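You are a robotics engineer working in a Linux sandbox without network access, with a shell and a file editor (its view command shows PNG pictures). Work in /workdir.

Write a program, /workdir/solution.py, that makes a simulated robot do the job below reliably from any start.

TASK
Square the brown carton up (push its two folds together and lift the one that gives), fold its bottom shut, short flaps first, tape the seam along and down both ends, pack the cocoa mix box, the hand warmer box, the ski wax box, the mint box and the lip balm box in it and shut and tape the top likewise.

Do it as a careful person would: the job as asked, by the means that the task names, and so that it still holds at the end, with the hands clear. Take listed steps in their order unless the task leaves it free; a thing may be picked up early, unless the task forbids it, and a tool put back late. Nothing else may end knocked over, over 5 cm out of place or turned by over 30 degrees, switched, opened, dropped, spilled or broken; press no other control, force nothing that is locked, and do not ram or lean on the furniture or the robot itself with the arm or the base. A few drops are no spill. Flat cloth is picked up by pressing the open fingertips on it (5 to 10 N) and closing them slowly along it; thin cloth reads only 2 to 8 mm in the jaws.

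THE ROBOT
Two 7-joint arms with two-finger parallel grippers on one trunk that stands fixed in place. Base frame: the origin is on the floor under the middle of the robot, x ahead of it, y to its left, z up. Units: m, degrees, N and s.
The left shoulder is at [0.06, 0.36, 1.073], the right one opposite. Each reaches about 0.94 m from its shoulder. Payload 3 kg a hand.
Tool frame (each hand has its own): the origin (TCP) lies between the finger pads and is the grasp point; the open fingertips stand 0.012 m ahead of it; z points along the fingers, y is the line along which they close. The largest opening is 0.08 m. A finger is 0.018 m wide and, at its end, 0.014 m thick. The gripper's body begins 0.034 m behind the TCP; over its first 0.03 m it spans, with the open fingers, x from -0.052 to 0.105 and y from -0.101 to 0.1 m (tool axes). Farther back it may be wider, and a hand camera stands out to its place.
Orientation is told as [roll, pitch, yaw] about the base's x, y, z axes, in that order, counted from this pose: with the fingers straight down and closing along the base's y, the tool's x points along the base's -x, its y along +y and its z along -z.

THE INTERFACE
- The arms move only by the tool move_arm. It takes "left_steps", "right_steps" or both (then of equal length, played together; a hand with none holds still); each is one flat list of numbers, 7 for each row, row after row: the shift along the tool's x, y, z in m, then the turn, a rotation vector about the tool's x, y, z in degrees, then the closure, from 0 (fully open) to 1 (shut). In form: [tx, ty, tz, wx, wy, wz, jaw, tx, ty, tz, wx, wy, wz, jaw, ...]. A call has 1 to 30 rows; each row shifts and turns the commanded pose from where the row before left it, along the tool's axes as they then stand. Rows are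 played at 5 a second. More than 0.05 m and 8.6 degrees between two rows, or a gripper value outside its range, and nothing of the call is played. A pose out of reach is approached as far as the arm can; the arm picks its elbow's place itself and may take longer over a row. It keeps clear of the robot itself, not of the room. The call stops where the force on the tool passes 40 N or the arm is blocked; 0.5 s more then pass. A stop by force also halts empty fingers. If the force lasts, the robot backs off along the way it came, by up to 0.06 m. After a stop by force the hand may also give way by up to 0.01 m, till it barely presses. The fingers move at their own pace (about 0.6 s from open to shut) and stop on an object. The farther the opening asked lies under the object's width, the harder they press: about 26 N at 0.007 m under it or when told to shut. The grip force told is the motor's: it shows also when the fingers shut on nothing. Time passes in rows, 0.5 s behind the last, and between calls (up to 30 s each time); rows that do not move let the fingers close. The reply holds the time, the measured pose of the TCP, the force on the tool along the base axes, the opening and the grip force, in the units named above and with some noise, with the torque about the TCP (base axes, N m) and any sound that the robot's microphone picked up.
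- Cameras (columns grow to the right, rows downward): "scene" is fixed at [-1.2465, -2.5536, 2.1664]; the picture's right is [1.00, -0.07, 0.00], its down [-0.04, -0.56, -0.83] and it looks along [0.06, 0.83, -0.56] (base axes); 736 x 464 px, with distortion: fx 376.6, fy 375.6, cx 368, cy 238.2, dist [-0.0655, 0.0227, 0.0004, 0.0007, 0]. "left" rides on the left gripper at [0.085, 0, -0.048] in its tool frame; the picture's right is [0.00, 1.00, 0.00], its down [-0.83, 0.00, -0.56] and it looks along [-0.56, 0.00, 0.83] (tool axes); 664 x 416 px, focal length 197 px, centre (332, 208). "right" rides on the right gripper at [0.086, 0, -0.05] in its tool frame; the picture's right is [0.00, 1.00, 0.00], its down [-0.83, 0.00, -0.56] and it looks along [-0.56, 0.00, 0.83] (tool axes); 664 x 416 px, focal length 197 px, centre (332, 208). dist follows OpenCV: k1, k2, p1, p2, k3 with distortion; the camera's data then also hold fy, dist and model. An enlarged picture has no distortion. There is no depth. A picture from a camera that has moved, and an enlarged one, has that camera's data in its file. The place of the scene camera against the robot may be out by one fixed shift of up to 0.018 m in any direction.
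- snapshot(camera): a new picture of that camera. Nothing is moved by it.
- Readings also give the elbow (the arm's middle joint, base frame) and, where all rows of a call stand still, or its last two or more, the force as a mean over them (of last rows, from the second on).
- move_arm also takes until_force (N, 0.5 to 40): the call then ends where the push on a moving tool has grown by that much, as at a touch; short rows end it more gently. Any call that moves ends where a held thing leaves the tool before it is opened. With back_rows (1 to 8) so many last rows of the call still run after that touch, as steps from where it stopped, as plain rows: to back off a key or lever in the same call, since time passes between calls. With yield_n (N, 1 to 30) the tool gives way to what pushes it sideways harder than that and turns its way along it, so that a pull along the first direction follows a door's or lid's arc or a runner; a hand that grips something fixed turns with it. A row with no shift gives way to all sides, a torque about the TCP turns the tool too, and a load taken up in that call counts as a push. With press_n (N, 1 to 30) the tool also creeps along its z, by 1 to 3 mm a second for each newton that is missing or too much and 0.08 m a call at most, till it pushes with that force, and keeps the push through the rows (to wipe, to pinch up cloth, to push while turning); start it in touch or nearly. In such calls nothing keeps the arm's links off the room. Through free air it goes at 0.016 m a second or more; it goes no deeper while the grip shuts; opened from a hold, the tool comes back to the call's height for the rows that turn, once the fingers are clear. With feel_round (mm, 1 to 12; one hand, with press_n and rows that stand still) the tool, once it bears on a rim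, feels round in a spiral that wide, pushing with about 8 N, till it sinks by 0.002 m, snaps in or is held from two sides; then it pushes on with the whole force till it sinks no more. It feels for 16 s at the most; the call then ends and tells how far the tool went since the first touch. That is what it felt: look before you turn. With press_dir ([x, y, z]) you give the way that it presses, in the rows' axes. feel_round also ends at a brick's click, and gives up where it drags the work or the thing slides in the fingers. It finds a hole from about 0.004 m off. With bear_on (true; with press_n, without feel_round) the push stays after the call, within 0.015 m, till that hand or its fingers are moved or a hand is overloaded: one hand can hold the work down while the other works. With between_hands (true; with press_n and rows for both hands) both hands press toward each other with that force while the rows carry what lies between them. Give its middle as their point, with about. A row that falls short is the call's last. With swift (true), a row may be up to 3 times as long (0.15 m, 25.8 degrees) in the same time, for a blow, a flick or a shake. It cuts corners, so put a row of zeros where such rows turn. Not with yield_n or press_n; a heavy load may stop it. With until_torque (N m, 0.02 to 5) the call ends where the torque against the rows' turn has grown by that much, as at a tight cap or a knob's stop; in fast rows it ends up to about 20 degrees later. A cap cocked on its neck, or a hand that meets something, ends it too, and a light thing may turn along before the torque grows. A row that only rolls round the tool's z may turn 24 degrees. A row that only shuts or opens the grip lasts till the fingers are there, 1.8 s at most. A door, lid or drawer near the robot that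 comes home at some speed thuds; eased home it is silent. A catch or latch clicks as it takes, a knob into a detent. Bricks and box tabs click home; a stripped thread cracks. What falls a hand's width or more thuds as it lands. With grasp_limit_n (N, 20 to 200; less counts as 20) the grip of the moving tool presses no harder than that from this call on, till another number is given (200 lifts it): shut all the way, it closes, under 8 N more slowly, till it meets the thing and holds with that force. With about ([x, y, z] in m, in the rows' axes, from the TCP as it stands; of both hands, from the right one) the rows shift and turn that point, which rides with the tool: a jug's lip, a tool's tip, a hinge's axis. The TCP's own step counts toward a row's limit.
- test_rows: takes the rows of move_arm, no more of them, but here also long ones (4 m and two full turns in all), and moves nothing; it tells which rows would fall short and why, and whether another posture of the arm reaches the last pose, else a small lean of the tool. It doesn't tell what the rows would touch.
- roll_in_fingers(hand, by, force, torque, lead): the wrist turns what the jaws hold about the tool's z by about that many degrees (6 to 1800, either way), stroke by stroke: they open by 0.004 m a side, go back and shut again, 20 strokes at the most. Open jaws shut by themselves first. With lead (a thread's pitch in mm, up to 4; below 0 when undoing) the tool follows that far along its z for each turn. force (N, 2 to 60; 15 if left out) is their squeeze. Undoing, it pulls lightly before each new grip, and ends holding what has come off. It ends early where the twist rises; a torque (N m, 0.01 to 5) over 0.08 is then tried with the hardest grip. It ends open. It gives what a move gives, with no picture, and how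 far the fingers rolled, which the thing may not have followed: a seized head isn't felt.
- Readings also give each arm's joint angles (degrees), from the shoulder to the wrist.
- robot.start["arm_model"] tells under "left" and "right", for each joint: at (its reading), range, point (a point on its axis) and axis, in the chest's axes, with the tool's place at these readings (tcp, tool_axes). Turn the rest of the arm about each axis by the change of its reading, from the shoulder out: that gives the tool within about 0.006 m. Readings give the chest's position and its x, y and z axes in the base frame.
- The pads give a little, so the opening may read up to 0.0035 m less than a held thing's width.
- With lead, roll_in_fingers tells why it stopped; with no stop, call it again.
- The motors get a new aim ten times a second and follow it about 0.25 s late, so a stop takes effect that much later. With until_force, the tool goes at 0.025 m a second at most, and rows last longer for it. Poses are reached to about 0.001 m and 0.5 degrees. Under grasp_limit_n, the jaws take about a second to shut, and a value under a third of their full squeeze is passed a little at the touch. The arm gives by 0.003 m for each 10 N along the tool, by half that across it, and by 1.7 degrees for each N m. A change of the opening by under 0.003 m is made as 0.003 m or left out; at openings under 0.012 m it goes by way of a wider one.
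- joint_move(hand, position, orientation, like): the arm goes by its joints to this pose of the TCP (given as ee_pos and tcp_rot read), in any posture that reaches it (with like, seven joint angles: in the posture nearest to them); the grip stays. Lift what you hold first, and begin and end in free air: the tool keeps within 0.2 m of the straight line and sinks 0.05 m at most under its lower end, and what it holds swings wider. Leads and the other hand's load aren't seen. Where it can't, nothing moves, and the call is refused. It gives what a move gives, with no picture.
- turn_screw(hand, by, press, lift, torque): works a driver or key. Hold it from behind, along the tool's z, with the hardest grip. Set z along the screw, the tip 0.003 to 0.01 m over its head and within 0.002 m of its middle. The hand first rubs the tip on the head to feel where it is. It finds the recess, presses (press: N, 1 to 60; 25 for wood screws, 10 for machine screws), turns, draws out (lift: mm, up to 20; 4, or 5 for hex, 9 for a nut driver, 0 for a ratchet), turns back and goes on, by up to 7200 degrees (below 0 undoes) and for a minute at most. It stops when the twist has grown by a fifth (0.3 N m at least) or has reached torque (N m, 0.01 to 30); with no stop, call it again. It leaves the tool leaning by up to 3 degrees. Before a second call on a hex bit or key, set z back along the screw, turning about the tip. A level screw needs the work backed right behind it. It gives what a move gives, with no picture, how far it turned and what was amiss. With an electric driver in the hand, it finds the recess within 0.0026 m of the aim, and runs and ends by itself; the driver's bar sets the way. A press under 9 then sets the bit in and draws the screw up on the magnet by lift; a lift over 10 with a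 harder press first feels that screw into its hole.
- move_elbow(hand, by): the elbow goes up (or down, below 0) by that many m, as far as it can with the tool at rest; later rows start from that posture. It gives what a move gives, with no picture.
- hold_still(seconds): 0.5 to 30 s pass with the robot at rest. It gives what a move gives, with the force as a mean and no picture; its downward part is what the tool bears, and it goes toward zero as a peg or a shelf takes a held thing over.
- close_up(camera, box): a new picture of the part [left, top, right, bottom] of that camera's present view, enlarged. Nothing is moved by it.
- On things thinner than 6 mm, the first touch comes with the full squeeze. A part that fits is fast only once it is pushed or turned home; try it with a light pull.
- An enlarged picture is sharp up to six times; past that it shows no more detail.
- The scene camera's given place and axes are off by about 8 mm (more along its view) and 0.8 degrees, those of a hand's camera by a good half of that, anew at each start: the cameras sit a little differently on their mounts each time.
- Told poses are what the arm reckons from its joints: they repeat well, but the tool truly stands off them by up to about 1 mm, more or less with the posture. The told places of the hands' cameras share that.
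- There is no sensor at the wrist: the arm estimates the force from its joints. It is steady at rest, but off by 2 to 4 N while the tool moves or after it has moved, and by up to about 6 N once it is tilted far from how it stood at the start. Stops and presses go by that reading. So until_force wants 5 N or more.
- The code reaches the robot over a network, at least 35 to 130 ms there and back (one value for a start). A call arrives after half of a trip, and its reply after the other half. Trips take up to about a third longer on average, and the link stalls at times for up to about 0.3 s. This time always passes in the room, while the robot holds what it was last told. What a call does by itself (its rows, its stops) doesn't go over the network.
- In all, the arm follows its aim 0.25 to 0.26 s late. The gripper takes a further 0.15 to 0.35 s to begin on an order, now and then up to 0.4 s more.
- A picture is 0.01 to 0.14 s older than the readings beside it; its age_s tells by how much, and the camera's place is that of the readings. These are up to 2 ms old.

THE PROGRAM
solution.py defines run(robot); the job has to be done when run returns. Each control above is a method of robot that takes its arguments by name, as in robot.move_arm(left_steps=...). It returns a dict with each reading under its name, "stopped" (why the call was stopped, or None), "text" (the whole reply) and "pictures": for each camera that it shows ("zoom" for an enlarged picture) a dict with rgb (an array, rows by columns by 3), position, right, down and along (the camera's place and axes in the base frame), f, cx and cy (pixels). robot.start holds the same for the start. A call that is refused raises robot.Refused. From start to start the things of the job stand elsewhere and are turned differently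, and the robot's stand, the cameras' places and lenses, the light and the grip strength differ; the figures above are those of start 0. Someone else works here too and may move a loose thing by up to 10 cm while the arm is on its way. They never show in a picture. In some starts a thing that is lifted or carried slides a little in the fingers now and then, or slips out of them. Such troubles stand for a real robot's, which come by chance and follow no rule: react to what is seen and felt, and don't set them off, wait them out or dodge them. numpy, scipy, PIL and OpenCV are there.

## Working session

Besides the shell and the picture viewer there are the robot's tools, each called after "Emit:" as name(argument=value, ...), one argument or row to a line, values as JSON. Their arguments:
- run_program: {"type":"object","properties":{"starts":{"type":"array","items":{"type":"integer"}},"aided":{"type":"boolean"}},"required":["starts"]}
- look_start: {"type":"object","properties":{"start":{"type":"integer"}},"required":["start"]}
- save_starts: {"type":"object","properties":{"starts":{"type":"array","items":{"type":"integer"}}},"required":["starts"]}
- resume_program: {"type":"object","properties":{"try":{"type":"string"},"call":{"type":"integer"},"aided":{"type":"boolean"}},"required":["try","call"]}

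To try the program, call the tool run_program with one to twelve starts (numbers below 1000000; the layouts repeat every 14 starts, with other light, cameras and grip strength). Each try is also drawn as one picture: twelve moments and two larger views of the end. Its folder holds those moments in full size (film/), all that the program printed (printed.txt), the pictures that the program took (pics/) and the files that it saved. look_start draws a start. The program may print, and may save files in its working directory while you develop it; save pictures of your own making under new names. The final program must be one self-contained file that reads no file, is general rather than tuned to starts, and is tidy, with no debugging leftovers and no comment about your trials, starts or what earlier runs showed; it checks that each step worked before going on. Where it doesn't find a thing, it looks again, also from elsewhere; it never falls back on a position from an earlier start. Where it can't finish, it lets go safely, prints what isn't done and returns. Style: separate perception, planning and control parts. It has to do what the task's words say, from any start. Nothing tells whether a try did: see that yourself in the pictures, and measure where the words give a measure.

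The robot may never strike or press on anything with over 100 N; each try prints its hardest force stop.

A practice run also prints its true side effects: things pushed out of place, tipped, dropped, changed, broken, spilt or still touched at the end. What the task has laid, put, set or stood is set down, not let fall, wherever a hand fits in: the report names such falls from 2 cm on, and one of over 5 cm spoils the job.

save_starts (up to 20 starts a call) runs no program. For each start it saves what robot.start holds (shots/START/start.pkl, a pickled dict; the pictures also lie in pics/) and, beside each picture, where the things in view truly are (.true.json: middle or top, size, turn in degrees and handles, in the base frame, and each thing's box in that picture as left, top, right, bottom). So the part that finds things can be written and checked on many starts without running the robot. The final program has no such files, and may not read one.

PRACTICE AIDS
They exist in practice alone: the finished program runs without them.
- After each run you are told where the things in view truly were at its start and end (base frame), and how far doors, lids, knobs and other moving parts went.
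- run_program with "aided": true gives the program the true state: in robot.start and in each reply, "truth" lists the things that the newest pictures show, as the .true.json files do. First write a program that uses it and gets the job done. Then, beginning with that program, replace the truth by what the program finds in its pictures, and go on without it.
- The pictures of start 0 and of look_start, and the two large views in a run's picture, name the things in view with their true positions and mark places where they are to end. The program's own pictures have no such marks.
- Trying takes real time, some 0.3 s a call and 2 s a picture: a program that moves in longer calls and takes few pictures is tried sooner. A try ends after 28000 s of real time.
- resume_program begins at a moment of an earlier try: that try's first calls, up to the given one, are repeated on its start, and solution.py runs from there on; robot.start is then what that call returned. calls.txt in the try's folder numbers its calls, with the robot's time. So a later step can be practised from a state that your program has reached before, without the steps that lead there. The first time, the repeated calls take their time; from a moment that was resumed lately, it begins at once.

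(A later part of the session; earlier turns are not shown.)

View /workdir/v/a.png

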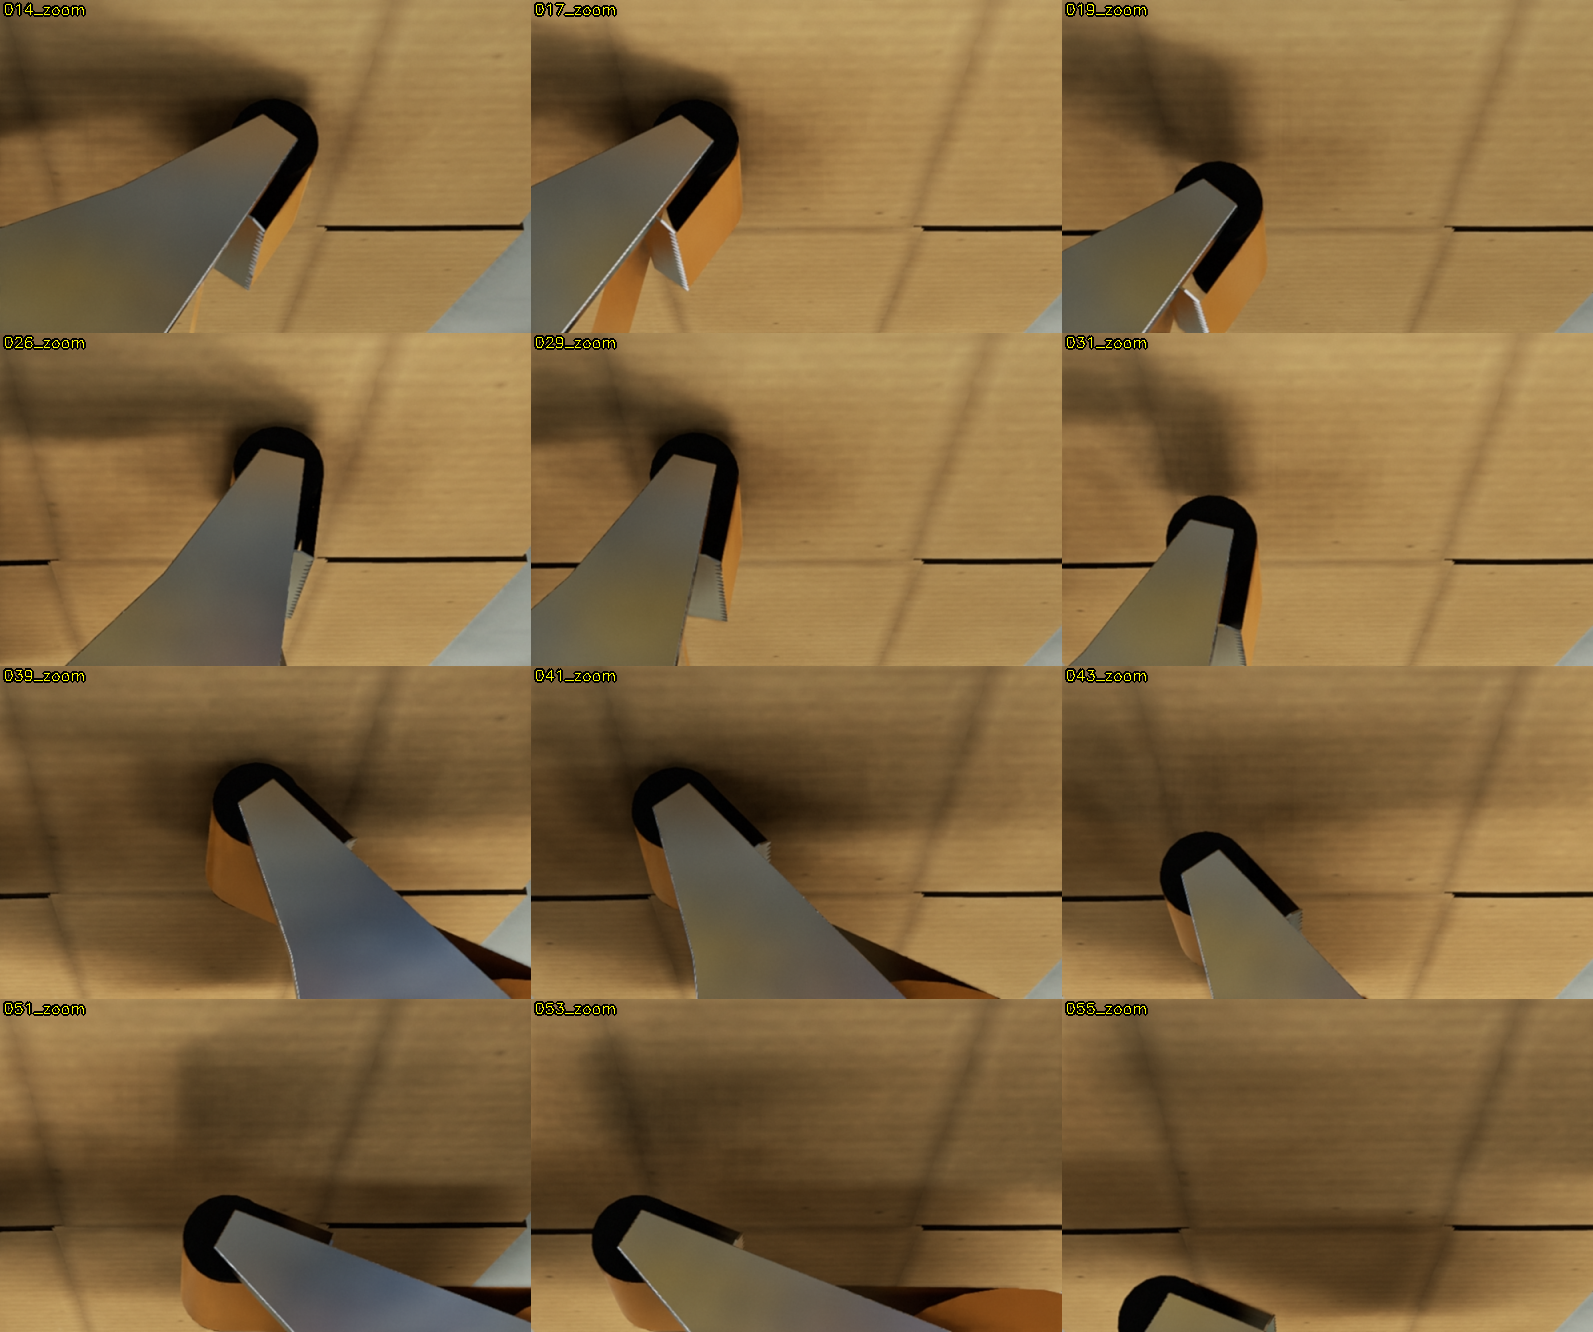

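```bash
cd /workdir; ls; ls dev runs v; cat dev/base0.py; cat dev/tools.py; cat dev/show.sh dev/last.sh dev/m.py
```

```text
dev
pics
runs
shots
solution.py
start0
v
dev:
base0.py
last.sh
m.py
show.sh
tools.py

runs:
002_start1
003_start1
004_start3
005_start7
006_start5
007_start5
008_start5
009_start5
010_start5
011_start3
011_start5
012_start5

v:
a.png
starts0.png
starts12.png
starts4.png
starts8.png
import numpy as np, cv2, json
from scipy.spatial.transform import Rotation as Rot
R0=np.diag([-1.,1,-1])
def rpy(r=0,p=0,y=0): return Rot.from_euler('xyz',[r,p,y],degrees=True).as_matrix()@R0
def torpy(R): return Rot.from_matrix(R@R0).as_euler('xyz',degrees=True)
def unit(v): v=np.asarray(v,float); return v/np.linalg.norm(v)
def frame(z,y):
    z=unit(z); y=np.asarray(y,float); y=unit(y-z*(y@z)); return np.column_stack([np.cross(y,z),y,z])
class Bot:
    def __init__(s,robot):
        s.r=robot; s.last=robot.start; s.jaw={'left':0.,'right':0.}
        s.truth=robot.start.get('truth'); s.cmd={h:s.pose(h) for h in s.jaw}
        for h in s.jaw: s.jaw[h]=1.0 if s.last[h+'_grasp_force']>5 else float(np.clip(1-s.last[h+'_grip_width']/0.08,0,1))
    def sync(s,*hs):
        for h in hs or s.jaw: s.cmd[h]=s.pose(h)
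    def pose(s,h): return np.array(s.last[h+'_ee_pos']), rpy(*s.last[h+'_tcp_rot'])
    def take(s,res):
        if 'left_ee_pos' in res or 'right_ee_pos' in res:
            s.last={**s.last,**res}
        if 'truth' in res: s.truth=res['truth']
        return res
    def rows(s,h,ways,n):
        p,R=s.cmd[h]; out=[]
        for (q,Q,j),k in zip(ways,n):
            rv=Rot.from_matrix(R.T@Q).as_rotvec()
            p0,Ra=p,R
            for i in range(1,k+1):
                pn=p0+(q-p0)*i/k; Rn=Ra@Rot.from_rotvec(rv*i/k).as_matrix()
                out.append(list(R.T@(pn-p))+list(Rot.from_matrix(R.T@Rn).as_rotvec(degrees=True))+[j])
                p,R=pn,Rn
        return out
    def go(s,step=0.04,turn=8,**kw):
        hs={h:kw.pop(h) for h in ('left','right') if h in kw}
        W={}
        for h,ws in hs.items():
            if not isinstance(ws,list): ws=[ws]
            p,R=s.cmd[h]; j=s.jaw[h]; L=[]
            for w in ws:
                if w[0] is not None: p=np.array(w[0],float)
                if len(w)>1 and w[1] is not None: R=w[1]
                if len(w)>2 and w[2] is not None: j=w[2]
                L.append((p,R,j))
            W[h]=L; s.jaw[h]=j
        m=len(next(iter(W.values()))); n=[1]*m
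        for h,L in W.items():
            p,R=s.cmd[h]
            for i,(q,Q,j) in enumerate(L):
                n[i]=max(n[i],int(np.ceil(np.linalg.norm(q-p)/step)),int(np.ceil(np.degrees(Rot.from_matrix(R.T@Q).magnitude())/turn)))
                p,R=q,Q
        rows={h:s.rows(h,L,n) for h,L in W.items()}
        N=sum(n)
        for a in range(0,N,30):
            res=s.take(s.r.move_arm(**{h+'_steps':[float(x) for r in rr[a:a+30] for x in r] for h,rr in rows.items()},**kw))
            if res['stopped']: break
        for h,L in W.items():
            s.cmd[h]=L[-1][:2]
            if res['stopped'] or 'press_n' in kw: s.sync(h)
            elif np.linalg.norm(s.pose(h)[0]-L[-1][0])>0.02: print('SHORT',h,L[-1][0],s.pose(h)[0],[l for l in res['text'].split('\n') if not l.startswith(('left_','right_','chest','time'))]); s.sync(h)
        return res
def save(name,pic):
    cv2.imwrite(name+'.png',np.asarray(pic['rgb'])[:,:,::-1])
    json.dump({k:(np.asarray(v).tolist()) for k,v in pic.items() if k!='rgb'},open(name+'.json','w'))
def project(pic,P):
    P=np.atleast_2d(np.asarray(P,float))-np.asarray(pic['position'])
    z=P@np.asarray(pic['along']); x=P@np.asarray(pic['right'])/z; y=P@np.asarray(pic['down'])/z
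    if pic.get('dist') is not None:
        k1,k2,p1,p2,k3=pic['dist']; r=x*x+y*y; g=1+k1*r+k2*r*r+k3*r**3
        x,y=x*g+2*p1*x*y+p2*(r+2*x*x), y*g+p1*(r+2*y*y)+2*p2*x*y
    return np.column_stack([pic['cx']+pic['f']*x,pic['cy']+pic.get('fy',pic['f'])*y])
CAMP=np.array([0.0855,0,-0.049]); CAMR=np.column_stack([[0,1,0],[-0.827,0,-0.562],[-0.562,0,0.827]])
def campose(eye,target,right):
    a=unit(np.array(target,float)-eye); r=np.array(right,float); r=unit(r-a*(r@a)); C=np.column_stack([r,np.cross(a,r),a])
    R=Rot.from_matrix(C@CAMR.T).as_matrix(); return np.array(eye)-R@CAMP,R
def zoom_scene(robot,P,rad=0.35,pic=None):
    pic=pic or SCENE[0]
    c=project(pic,P)[0]; d=np.linalg.norm(np.array(P)-pic['position']); r=pic['f']*rad/d
    H,W=pic['rgb'].shape[:2]
    return robot.close_up(camera='scene',box=[int(max(0,c[0]-r*1.5)),int(max(0,c[1]-r)),int(min(W,c[0]+r*1.5)),int(min(H,c[1]+r))])
SCENE=[None]
def T(b,name):
    for t in b.truth:
        if t['name']==name: return t
def rot(ax,deg): return Rot.from_rotvec(unit(ax)*np.radians(deg)).as_matrix()
def rep(b,tag,h='right'):
    L=b.last
    print(f"{tag}: t={L['time']} {h} p={np.round(L[h+'_ee_pos'],4).tolist()} r={L[h+'_tcp_rot']} F={L[h+'_force']} M={L[h+'_ft_torque']} w={L[h+'_grip_width']} g={L[h+'_grasp_force']} q={L[h+'_joint angles']}", [l for l in L['text'].split('\n') if not l.startswith(('left','right','chest','time'))])
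def angles(b):
    print('   ',{t['name'].replace('brown carton ',''):t['now'] for t in b.truth if 'now' in t},[(t['name'],t['centre'],t['yaw'],t['tilt']) for t in b.truth if t['name'] in('brown carton','red tape gun')])
def zoom(b,cam,P,rad):
    if cam=='scene': return b.take(zoom_scene(b.r,P,rad))
    p,R=b.pose(cam); C=R@CAMR
    pic=dict(position=p+R@CAMP,right=C[:,0],down=C[:,1],along=C[:,2],f=197.,cx=332.,cy=208.)
    c=project(pic,P)[0]; r=max(197*rad/np.linalg.norm(np.array(P)-pic['position']),30)
    return b.take(b.r.close_up(camera=cam,box=[int(max(0,c[0]-r*1.6)),int(max(0,c[1]-r)),int(min(664,c[0]+r*1.6)),int(min(416,c[1]+r))]))
X,Y,Z=np.eye(3)
def flat_frame(b):
    t=T(b,'brown carton inside'); a=np.radians(t['yaw']); u=-np.array([np.cos(a),np.sin(a),0]); v=np.cross(u,Z)
    C=np.array(t['top'])+0.0445*v; C[2]=0.74
    return C,u,v
def ang(b):
    s={t['name'].replace('brown carton ','').replace(' flap','').replace('bottom','b').replace('top','t'):t['now'] for t in b.truth if 'now' in t and abs(t['now'])>0.3}
    print('     ',dict(sorted(s.items())),[(t.get('centre',t.get('top')),t['yaw'],t.get('tilt')) for t in b.truth if t['name'] in('brown carton','brown carton inside')])
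def rp(b,tag):
    L=b.last
    print(tag,'t',L['time'],' | '.join(f"{h[0]} {np.round(L[h+'_ee_pos'],3).tolist()} F{L[h+'_force']} w{L[h+'_grip_width']}" for h in ('left','right')),(L['stopped'] or '')[:70])
    ang(b)
import builtins
def print(*a,**k):
    with open('log.txt','a') as f: builtins.print(*a,**k,file=f)
import json,cv2,numpy as np,pickle,sys
sys.path.insert(0,'/workdir/dev')
from base0 import *
def load(f):
    f=f.replace('.png','')
    p=json.load(open(f+'.json')); p['rgb']=cv2.imread(f+'.png')[:,:,::-1].copy()
    for k in ('position','right','down','along'): p[k]=np.array(p[k])
    return p
def ortho(pic,o,ex,ey,xr,yr,res=0.0005,grid=0.01):
    xs=np.arange(xr[0],xr[1],res); ys=np.arange(yr[1],yr[0],-res)
    X,Y=np.meshgrid(xs,ys); P=np.array(o)+X[...,None]*np.array(ex)+Y[...,None]*np.array(ey)
    uv=project(pic,P.reshape(-1,3)).reshape(*X.shape,2).astype(np.float32)
    im=cv2.remap(pic['rgb'],uv[...,0]-0.5,uv[...,1]-0.5,cv2.INTER_CUBIC)
    if grid:
        for gx in np.arange(np.ceil(xr[0]/grid),xr[1]/grid):
            for gy in np.arange(np.ceil(yr[0]/grid),yr[1]/grid):
                c=(int(round((gx*grid-xr[0])/res)),int(round((yr[1]-gy*grid)/res)))
                big=gx%5==0 and gy%5==0
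                cv2.circle(im,c,2 if big else 1,(0,255,255) if not big else (0,0,255),-1)
                if big: cv2.putText(im,f'{gx*grid*1000:.0f},{gy*grid*1000:.0f}',(c[0]+3,c[1]-3),0,0.35,(0,0,255),1)
    return im
def wr(f,im): cv2.imwrite(f,np.ascontiguousarray(im[:,:,::-1]))
#!/bin/bash
cd /workdir; P=$(dev/last.sh); echo $P; cat $P/log.txt $P/printed.txt | cut -c1-${W:-260}
python3 dev/m.py v/a.png ${1:-3} ${2:-0.7} $(ls $P/pics/*.png | grep -v 000_ | sort )
#!/bin/bash
# newest run folder
ls -d /workdir/runs/*/ | sort -V | tail -${1:-1} | head -1
import sys,cv2,numpy as np,os
# montage: m.py out cols [scale] files...   (hand pictures are turned by 180 if name ends with @)
out=sys.argv[1]; cols=int(sys.argv[2]); sc=float(sys.argv[3]); ims=[]
for f in sys.argv[4:]:
    fl=f.endswith('@'); f=f.rstrip('@')
    im=cv2.imread(f)
    if im is None: continue
    if fl: im=im[::-1,::-1].copy()
    im=cv2.resize(im,None,fx=sc,fy=sc,interpolation=cv2.INTER_AREA if sc<1 else cv2.INTER_CUBIC)
    cv2.putText(im,os.path.basename(f)[:-4],(3,14),0,0.5,(0,0,0),3); cv2.putText(im,os.path.basename(f)[:-4],(3,14),0,0.5,(0,255,255),1); ims.append(im)
h=max(i.shape[0] for i in ims); w=max(i.shape[1] for i in ims)
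rows=(len(ims)+cols-1)//cols
M=np.zeros((rows*h,cols*w,3),np.uint8)
for k,i in enumerate(ims): M[k//cols*h:k//cols*h+i.shape[0],k%cols*w:k%cols*w+i.shape[1]]=i
cv2.imwrite(out,M); print(M.shape)
```

```bash
cd /workdir; ls runs/011_start5; sed -n '/^def run/,$p' runs/011_start5/solution.py; echo ------; sed -n '/^def run/,$p' solution.py; cat shots/0/pics/*scene.true.json | head -150
```

```text
calls.txt
film
film.png
log.txt
pics
printed.txt
solution.py
def run(robot):
    b=Bot(robot); SCENE[0]=robot.start['pictures']['scene']
    C,u,v=flat_frame(b)
    rad=np.radians
    def RL(t): return frame(-Z*np.cos(rad(t))-u*np.sin(rad(t)),v)
    def RR(t): return frame(-Z*np.cos(rad(t))+u*np.sin(rad(t)),v)
    pl=C+0.122*u+0.014*Z; pr=C-0.277*u+0.015*Z
    b.go(left=(pl+0.08*Z,RL(0),0.5),right=(pr+0.08*Z,RR(20),0.5))
    b.go(left=(pl,),right=(pr,),step=0.015); rp(b,'down')
    b.go(right=(pr+0.03*u,),until_force=8); rp(b,'pushed')
    l0,Rl=b.cmd['left']; r0,Rr=b.pose('right')
    H=C+u*((l0-C)@u-0.009-0.225)+0.003*Z   # hinge on the table
    def folds(th,be):
        return H+0.222*(u*np.cos(rad(be))+Z*np.sin(rad(be))), H+0.151*(-u*np.cos(rad(th-be))+Z*np.sin(rad(th-be)))
    fl,fr=folds(2,0); ol=Rl.T@(l0-fl); orr=Rr.T@(r0-fr); print(ol,orr)
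    def hands(th,be,tl,tr,gap=0):
        fl,fr=folds(th,be); d=unit(fl-fr)
        return (fl+gap*d+RL(tl)@ol,RL(tl)),(fr+(0.003-gap)*d+RR(tr)@orr,RR(tr))
    st=[np.array([2,0,0,20,0.])]
    def to(*a,n=4):
        a=np.array(a,float); w=[hands(*(st[0]+(a-st[0])*k/n)) for k in range(1,n+1)]; st[0]=a
        b.go(left=[x[0] for x in w],right=[x[1] for x in w],step=0.012); rp(b,str(a.tolist()))
    Zs=lambda: zoom(b,'scene',C-0.08*u+0.08*Z,0.22)
    to(2,0,0,20,-0.005,n=2); to(15,0,0,20,-0.006);to(30,0,0,20,-0.006); to(50,0,0,15,-0.004)
    to(70,14,15,20,0); to(90,25,28,22,0); to(120,40,35,25,0)
    if C[1]<-0.04:
        b.take(robot.hold_still(seconds=30))
    else:
        to(135,50,45,35,0); Zs(); to(145,58,55,45,0); Zs(); to(152,62,60,50,0); Zs(); to(145,58,55,45,0); to(135,50,45,35,0); to(120,40,35,25,0)
    to(110,35,35,25,0); to(100,30,35,25,0); to(90,25,35,25,0); Zs(); to(80,20,35,25,0)
    to(80,20,35,25,0.03); Zs(); rp(b,'end')
    b.take(robot.hold_still(seconds=10)); rp(b,'end')
------
def run(robot):
    b=Bot(robot); SCENE[0]=robot.start['pictures']['scene']
    C,u,v=flat_frame(b)
    t=T(b,'red tape gun'); G=rot(Z,t['yaw']); roller=np.array(t['centre'])+G@[0.1415,-0.0505,0]
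    gp=roller+G@[-0.18,0.0325,0]; R=rpy(0,0,t['yaw'])
    b.go(right=([gp[0],gp[1],0.88],R,0.3),left=([0.6,0.3,0.95],))
    b.go(right=(gp,R),step=0.02); b.go(right=(None,None,1.0))
    b.go(right=(gp+[0,0,0.2],),step=0.02)
    off=R.T@(roller-gp); GR=G.T@R; W=np.column_stack([v,u,Z])
    def pose(P,phi):
        Gw=W@rot(Y,phi)@rot(X,90); Rw=Gw@GR
        return (np.array(P)-Rw@off,Rw)
    P=C+0.035*u+0.02*v+0.06*Z
    b.go(right=pose(P+[0,-0.1,0.05],45),step=0.03,turn=6)
    b.go(left=campose(C+0.3*u+0.14*Z-0.01*v,C+0.035*u+0.03*Z-0.01*v,v))
    for phi in (15,40,90,120):
        b.go(right=pose(P,phi)); rep(b,f'over {phi}')
        b.go(right=pose(P-0.045*Z,phi),until_force=8); rep(b,'touch')
        p,Q=b.cmd['right']
        b.go(right=(p-0.003*Z,)); b.take(robot.hold_still(seconds=1.5)); rep(b,'pressed')
        zoom(b,'left',P-0.04*Z,0.05)
        b.go(right=(p-0.003*Z-0.05*v,),step=0.005); rep(b,'dragged')
        zoom(b,'left',P-0.04*Z-0.02*v,0.05); ang(b)
        b.go(right=(p+0.02*Z-0.05*v,),step=0.005); rep(b,'lifted')
        zoom(b,'left',P-0.04*Z-0.02*v,0.05); ang(b)
        b.go(right=(p+0.04*Z-0.05*v,),step=0.005)
{"time_s": 0.0, "things": [{"name": "cocoa mix box", "centre": [0.782, 0.184, 0.758], "size": [0.105, 0.052, 0.036], "yaw": -2.0, "tilt": 0, "foot_top_z": [0.74, 0.776], "box": [575, 184, 591, 191]}, {"name": "brown carton inside", "top": [0.693, 0.007, 0.818], "size": [0.208, 0.138], "yaw": -111.0}, {"name": "hand warmer box", "centre": [0.761, 0.281, 0.758], "size": [0.1, 0.052, 0.036], "yaw": 7.0, "tilt": 0, "foot_top_z": [0.74, 0.776], "box": [568, 179, 582, 187]}, {"name": "ski wax box", "centre": [0.648, 0.172, 0.754], "size": [0.095, 0.045, 0.028], "yaw": 171.0, "tilt": 0, "foot_top_z": [0.74, 0.768], "box": [562, 187, 576, 192]}, {"name":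 "mint box", "centre": [0.682, -0.379, 0.752], "size": [0.08, 0.046, 0.024], "yaw": -148.0, "tilt": 0, "foot_top_z": [0.74, 0.764], "box": [605, 219, 618, 227]}, {"name": "lip balm box", "centre": [0.856, -0.367, 0.751], "size": [0.075, 0.04, 0.022], "yaw": 16.0, "tilt": 0, "foot_top_z": [0.74, 0.762], "box": [626, 218, 638, 223]}, {"name": "brown carton back bottom flap", "centre": [0.597, -0.116, 0.751], "handles": [[0.556, -0.139, 0.751]], "moves": "turns", "axis": [-0.37, -0.93, 0.0], "pivot": [0.632, -0.13, 0.751], "now": 0.0, "shut_open": [90.0, 0.0], "box": [575, 199, 589, 213]}, {"name": "brown carton back wall", "centre": [0.68, -0.149, 0.751], "moves": "turns", "axis": [-0.93, 0.37, 0.0], "pivot": [0.639, -0.251, 0.749], "now": 178.0, "shut_open": [90.0, 0.0], "box": [585, 201, 604, 215]}, {"name": "brown carton left bottom flap", "centre": [0.668, 0.054, 0.748], "handles": [[0.632, 0.043, 0.749]], "moves": "turns", "axis": [-0.36, -0.93, 0.03], "pivot": [0.704, 0.04, 0.748], "now": 0.0, "shut_open": [90.0, 0.0], "box": [572, 192, 585, 201]}, {"name": "brown carton front bottom flap", "centre": [0.652, 0.023, 0.742], "handles": [[0.637, 0.067, 0.742]], "moves": "turns", "axis": [0.37, 0.93, 0.0], "pivot": [0.687, 0.009, 0.742], "now": 0.0, "shut_open": [90.0, 0.0]}, {"name": "brown carton back top flap", "centre": [0.762, -0.181, 0.751], "handles": [[0.79, -0.192, 0.751]], "moves": "turns", "axis": [0.37, 0.93, 0.0], "pivot": [0.727, -0.167, 0.751], "now": 0.0, "shut_open": [90.0, 0.0], "box": [598, 202, 614, 217]}, {"name": "brown carton left wall", "centre": [0.747, 0.023, 0.748], "moves": "turns", "axis": [-0.93, 0.37, 0.0], "pivot": [0.72, -0.046, 0.749], "now": 2.0, "shut_open": [90.0, 0.0], "box": [582, 193, 597, 201]}]}
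```

View /workdir/start0/pics/000_right.png

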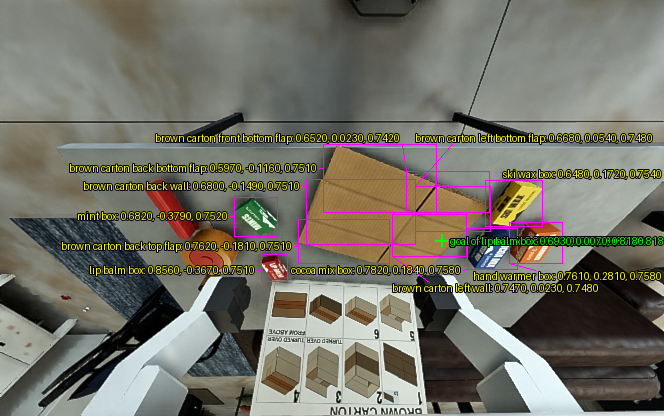

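View /workdir/runs/011_start3/film.png

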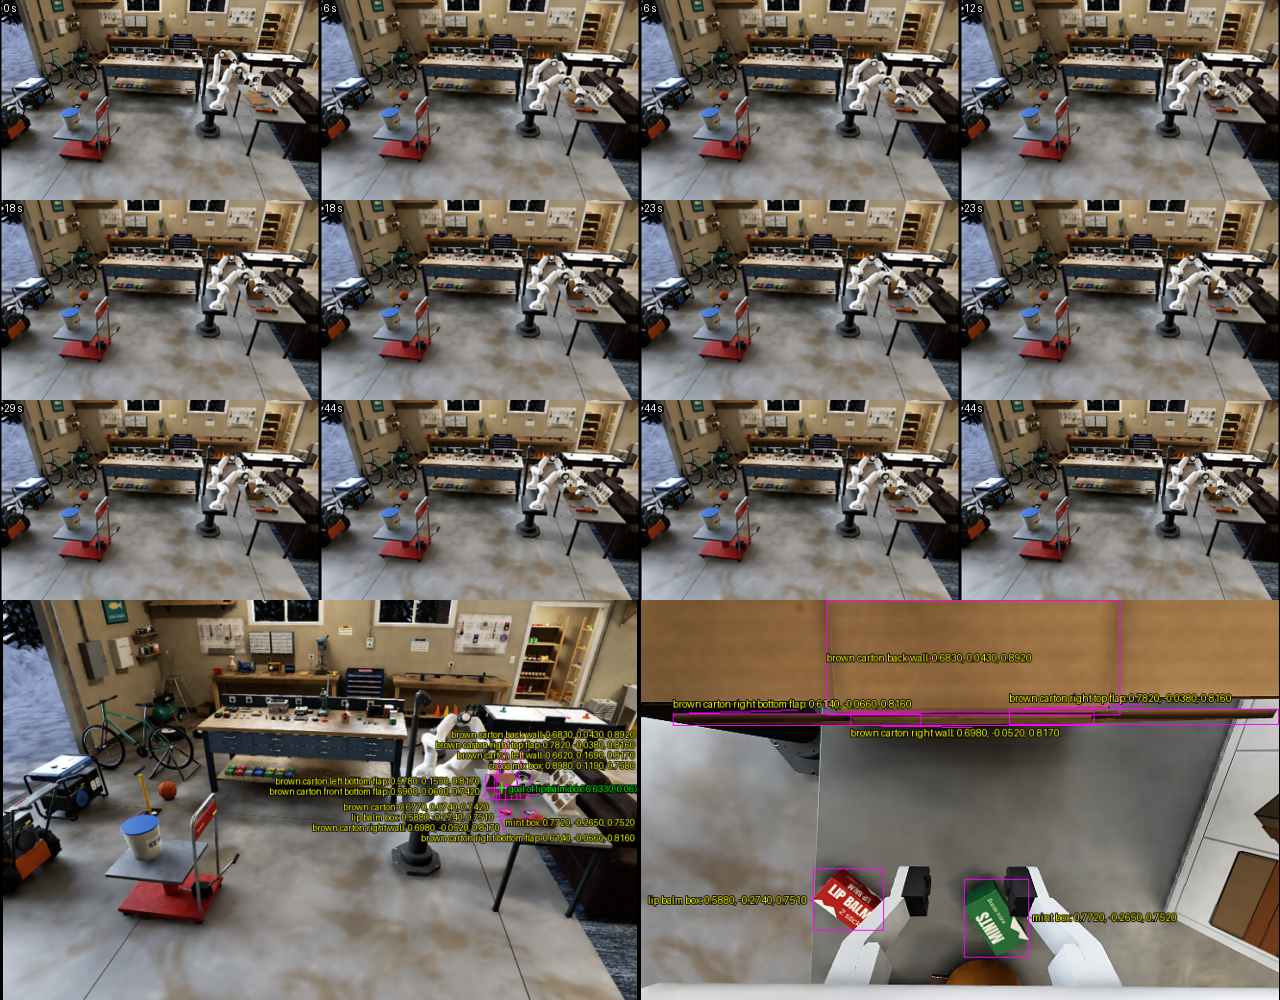

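```bash
cd /workdir; ls runs/002_start1/pics runs/003_start1/pics runs/004_start3/pics runs/005_start7/pics runs/006_start5/pics; cat runs/011_start3/log.txt | cut -c1-400
```

```text
runs/002_start1/pics:
000_left.json
000_left.png
000_right.json
000_right.png
000_scene.json
000_scene.png

runs/003_start1/pics:
000_left.json
000_left.png
000_right.json
000_right.png
000_scene.json
000_scene.png
001_zoom.json
001_zoom.png
003_right.json
003_right.png
004_zoom.json
004_zoom.png
007_right.json
007_right.png
008_zoom.json
008_zoom.png
009_left.json
009_left.png
010_zoom.json
010_zoom.png

runs/004_start3/pics:
000_left.json
000_left.png
000_right.json
000_right.png
000_scene.json
000_scene.png
003_right.json
003_right.png
004_zoom.json
004_zoom.png
007_right.json
007_right.png
008_zoom.json
008_zoom.png
010_right.json
010_right.png
011_zoom.json
011_zoom.png
013_right.json
013_right.png
014_zoom.json
014_zoom.png
017_right.json
017_right.png
018_zoom.json
018_zoom.png
020_right.json
020_right.png
021_zoom.json
021_zoom.png
022_zoom.json
022_zoom.png

runs/005_start7/pics:
000_left.json
000_left.png
000_right.json
000_right.png
000_scene.json
000_scene.png
006_right.json
006_right.png
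008_zoom.json
008_zoom.png
017_zoom.json
017_zoom.png
018_zoom.json
018_zoom.png
022_zoom.json
022_zoom.png
024_zoom.json
024_zoom.png
026_zoom.json
026_zoom.png
029_zoom.json
029_zoom.png
031_zoom.json
031_zoom.png
033_zoom.json
033_zoom.png
036_zoom.json
036_zoom.png
038_zoom.json
038_zoom.png
040_zoom.json
040_zoom.png
043_zoom.json
043_zoom.png
045_zoom.json
045_zoom.png
047_zoom.json
047_zoom.png
048_zoom.json
048_zoom.png

runs/006_start5/pics:
000_left.json
000_left.png
000_right.json
000_right.png
000_scene.json
000_scene.png
003_zoom.json
003_zoom.png
006_zoom.json
006_zoom.png
008_zoom.json
008_zoom.png
010_zoom.json
010_zoom.png
012_zoom.json
012_zoom.png
015_zoom.json
015_zoom.png
017_zoom.json
017_zoom.png
026_zoom.json
026_zoom.png
down t 4.6 l [0.66, 0.188, 0.754] F[1.1, -1.1, 1.1] w0.0401 | r [0.723, -0.207, 0.755] F[-0.1, -1.3, 1.0] w0.0401 
      {'back wall': 178.0, 'left wall': 2.0} [([0.679, 0.067, 0.742], -81.0, 0), ([0.635, 0.06, 0.818], -81.0, None)]
pushed t 6.2 l [0.66, 0.19, 0.754] F[0.6, 1.7, 1.4] w0.0401 | r [0.721, -0.196, 0.755] F[0.4, -2.2, -0.7] w0.0401 stopped in row 1 (right hand): the force on the tool changed by as muc
      {'back wall': 178.0, 'left wall': 2.0} [([0.679, 0.073, 0.742], -81.0, 0), ([0.635, 0.066, 0.818], -81.0, None)]
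[ 1.20000000e-02  1.15345866e-16 -1.10000000e-02] [-0.00070285  0.00044805 -0.00719276]
[2.0, 0.0, 0.0, 20.0, -0.005] t 7.1 l [0.661, 0.191, 0.754] F[-2.7, 12.2, 2.8] w0.0403 | r [0.721, -0.195, 0.756] F[2.6, -13.4, 0.3] w0.0401 
      {'back wall': 178.0, 'left wall': 2.0} [([0.68, 0.074, 0.742], -81.0, 0), ([0.636, 0.067, 0.818], -81.0, None)]
[15.0, 0.0, 0.0, 20.0, -0.006] t 8.5 l [0.661, 0.192, 0.754] F[-1.4, 14.0, 3.0] w0.0403 | r [0.72, -0.19, 0.79] F[3.7, -14.0, 0.6] w0.0401 
      {'back wall': 165.5, 'left wall': 14.5} [([0.68, 0.074, 0.742], -81.0, 0), ([0.636, 0.067, 0.818], -81.0, None)]
[30.0, 0.0, 0.0, 20.0, -0.006] t 9.9 l [0.66, 0.192, 0.753] F[-1.4, 14.3, 0.6] w0.0403 | r [0.718, -0.175, 0.826] F[2.5, -16.0, 6.0] w0.0401 
      {'back wall': 150.2, 'left wall': 29.8} [([0.68, 0.074, 0.742], -81.0, 0), ([0.636, 0.067, 0.818], -81.0, None)]
[50.0, 0.0, 0.0, 15.0, -0.004] t 12.1 l [0.66, 0.192, 0.753] F[-1.5, 12.7, -0.4] w0.0403 | r [0.714, -0.142, 0.868] F[2.9, -12.9, 6.9] w0.0401 
      {'back wall': 130.2, 'left wall': 49.9} [([0.68, 0.073, 0.742], -81.0, 0), ([0.636, 0.066, 0.819], -81.0, None)]
[70.0, 14.0, 15.0, 20.0, 0.0] t 14.3 l [0.66, 0.188, 0.803] F[-1.5, 3.3, -2.8] w0.0401 | r [0.71, -0.129, 0.876] F[1.4, -5.5, 2.5] w0.0401 
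      {'back wall': 109.8, 'left wall': 70.2} [([0.68, 0.071, 0.768], -81.0, 14), ([0.639, 0.046, 0.843], -81.0, None)]
[90.0, 25.0, 28.0, 22.0, 0.0] t 15.7 l [0.663, 0.174, 0.84] F[-1.2, 3.3, -0.9] w0.0399 | r [0.707, -0.109, 0.888] F[0.3, -3.8, 4.2] w0.0401 
      {'back wall': 88.9, 'left wall': 91.1} [([0.681, 0.062, 0.788], -81.0, 25), ([0.642, 0.023, 0.857], -81.0, None)]
[120.0, 40.0, 35.0, 25.0, 0.0] t 17.9 l [0.667, 0.144, 0.888] F[-0.8, 4.4, 1.4] w0.0401 | r [0.701, -0.071, 0.9] F[0.4, -2.3, 2.8] w0.0401 
      {'back wall': 57.4, 'left wall': 122.6} [([0.683, 0.046, 0.812], -81.0, 40), ([0.647, -0.01, 0.871], -81.0, None)]
[135.0, 50.0, 45.0, 35.0, 0.0] t 19.3 l [0.672, 0.12, 0.912] F[-3.7, 9.7, 0.8] w0.0401 | r [0.7, -0.064, 0.899] F[1.1, -8.8, 1.5] w0.0401 
      {'back wall': 45.0, 'left wall': 135.0} [([0.686, 0.034, 0.826], -81.0, 49), ([0.651, -0.03, 0.876], -81.0, None)]
SHORT right [ 0.69857527 -0.05407013  0.89924018] [ 0.7053 -0.0739  0.8964] ["left joints allow a turn about the tool's z of: [170.0, -240.0]", "right joints allow a turn about the tool's z of: [50.0, -330.0]"]
[145.0, 58.0, 55.0, 45.0, 0.0] t 20.8 l [0.679, 0.107, 0.93] F[-7.9, 31.7, 5.7] w0.0401 | r [0.705, -0.074, 0.896] F[6.2, -31.2, -6.0] w0.0401 
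      {'back wall': 45.0, 'left wall': 135.0, 'right wall': 135.0} [([0.69, 0.033, 0.837], -81.0, 57), ([0.656, -0.037, 0.879], -81.0, None)]
[152.0, 62.0, 60.0, 50.0, 0.0] t 21.8 l [0.68, 0.109, 0.93] F[-3.6, 4.6, 2.2] w0.0401 | r [0.705, -0.073, 0.896] F[2.6, -4.1, -1.0] w0.0401 stopped in row 2 (left hand): the force on the tool passed its limit a
      {'back wall': 45.0, 'left wall': 135.0, 'right wall': 135.0} [([0.69, 0.035, 0.837], -82.0, 57), ([0.656, -0.035, 0.879], -82.0, None)]
[145.0, 58.0, 55.0, 45.0, 0.0] t 23.2 l [0.682, 0.103, 0.936] F[-2.4, 5.5, 1.6] w0.0401 | r [0.708, -0.078, 0.894] F[0.7, -5.5, -1.9] w0.0401 stopped in row 4 (left hand): the force on the tool passed its limit a
      {'back wall': 45.0, 'left wall': 135.0, 'right wall': 135.0} [([0.693, 0.033, 0.841], -81.0, 60), ([0.658, -0.04, 0.879], -81.0, None)]
[135.0, 50.0, 45.0, 35.0, 0.0] t 25.1 l [0.673, 0.119, 0.913] F[-3.0, 13.6, 3.3] w0.0403 | r [0.701, -0.064, 0.9] F[2.8, -14.5, -1.4] w0.0401 
      {'back wall': 45.0, 'left wall': 135.0, 'right wall': 135.0} [([0.687, 0.034, 0.826], -80.0, 49), ([0.652, -0.03, 0.876], -80.0, None)]
[120.0, 40.0, 35.0, 25.0, 0.0] t 26.6 l [0.667, 0.141, 0.887] F[-0.3, -0.6, 1.1] w0.0401 | r [0.701, -0.069, 0.9] F[1.6, -1.0, 2.6] w0.0399 
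      {'back wall': 55.1, 'left wall': 124.9, 'right wall': 124.9} [([0.684, 0.041, 0.811], -80.0, 39), ([0.648, -0.014, 0.87], -80.0, None)]
[110.0, 35.0, 35.0, 25.0, 0.0] t 28.0 l [0.665, 0.152, 0.872] F[0.4, -1.7, -0.2] w0.0401 | r [0.703, -0.082, 0.898] F[0.3, -0.9, 5.4] w0.0401 
      {'back wall': 65.1, 'left wall': 114.9, 'right wall': 114.9} [([0.683, 0.047, 0.803], -80.0, 34), ([0.646, -0.003, 0.867], -80.0, None)]
[100.0, 30.0, 35.0, 25.0, 0.0] t 29.4 l [0.663, 0.162, 0.856] F[-0.2, -1.2, 0.6] w0.0401 | r [0.705, -0.095, 0.895] F[1.2, -1.8, 5.9] w0.0401 
      {'back wall': 75.6, 'left wall': 104.4, 'right wall': 104.4} [([0.682, 0.053, 0.795], -80.0, 29), ([0.644, 0.008, 0.862], -80.0, None)]
[90.0, 25.0, 35.0, 25.0, 0.0] t 30.8 l [0.662, 0.172, 0.838] F[-1.1, 0.4, -0.6] w0.0401 | r [0.708, -0.108, 0.891] F[1.6, -2.3, 8.1] w0.0399 
      {'back wall': 86.1, 'left wall': 93.9, 'right wall': 93.9} [([0.681, 0.057, 0.786], -80.0, 24), ([0.642, 0.019, 0.856], -80.0, None)]
[80.0, 20.0, 35.0, 25.0, 0.0] t 32.3 l [0.661, 0.179, 0.821] F[-0.7, -0.2, 2.0] w0.0401 | r [0.709, -0.12, 0.885] F[0.6, -3.4, 8.1] w0.0399 
      {'back wall': 96.8, 'left wall': 83.2, 'right wall': 83.2} [([0.68, 0.062, 0.778], -81.0, 19), ([0.64, 0.03, 0.85], -81.0, None)]
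[80.0, 20.0, 35.0, 25.0, 0.03] t 33.7 l [0.656, 0.207, 0.815] F[-1.0, -2.0, 0.8] w0.0401 | r [0.713, -0.147, 0.886] F[0.6, 1.8, -0.2] w0.0401 
      {'back wall': 102.3, 'left wall': 77.7, 'right wall': 77.7} [([0.677, 0.074, 0.742], -81.0, 0), ([0.633, 0.067, 0.818], -81.0, None)]
end t 33.7 l [0.656, 0.207, 0.815] F[-1.0, -2.0, 0.8] w0.0401 | r [0.713, -0.147, 0.886] F[0.6, 1.8, -0.2] w0.0401 
      {'back wall': 102.3, 'left wall': 77.7, 'right wall': 77.7} [([0.677, 0.074, 0.742], -81.0, 0), ([0.633, 0.067, 0.818], -81.0, None)]
end t 44.4 l [0.656, 0.207, 0.816] F[-0.9, -1.9, 0.8] w0.0401 | r [0.713, -0.147, 0.886] F[0.4, 1.8, -0.2] w0.0401 
      {'back wall': 102.3, 'left wall': 77.7, 'right wall': 77.7} [([0.677, 0.074, 0.742], -81.0, 0), ([0.633, 0.067, 0.818], -81.0, None)]
```

```bash
cd /workdir; python3 dev/m.py v/a.png 3 0.7 runs/004_start3/pics/004_zoom.png runs/004_start3/pics/008_zoom.png runs/004_start3/pics/011_zoom.png runs/004_start3/pics/014_zoom.png runs/004_start3/pics/018_zoom.png runs/004_start3/pics/021_zoom.png; python3 dev/m.py v/b.png 3 0.7 $(ls runs/012_start5/pics/*zoom.png)
```

```text
(582, 1395, 3)
(1164, 1395, 3)
```

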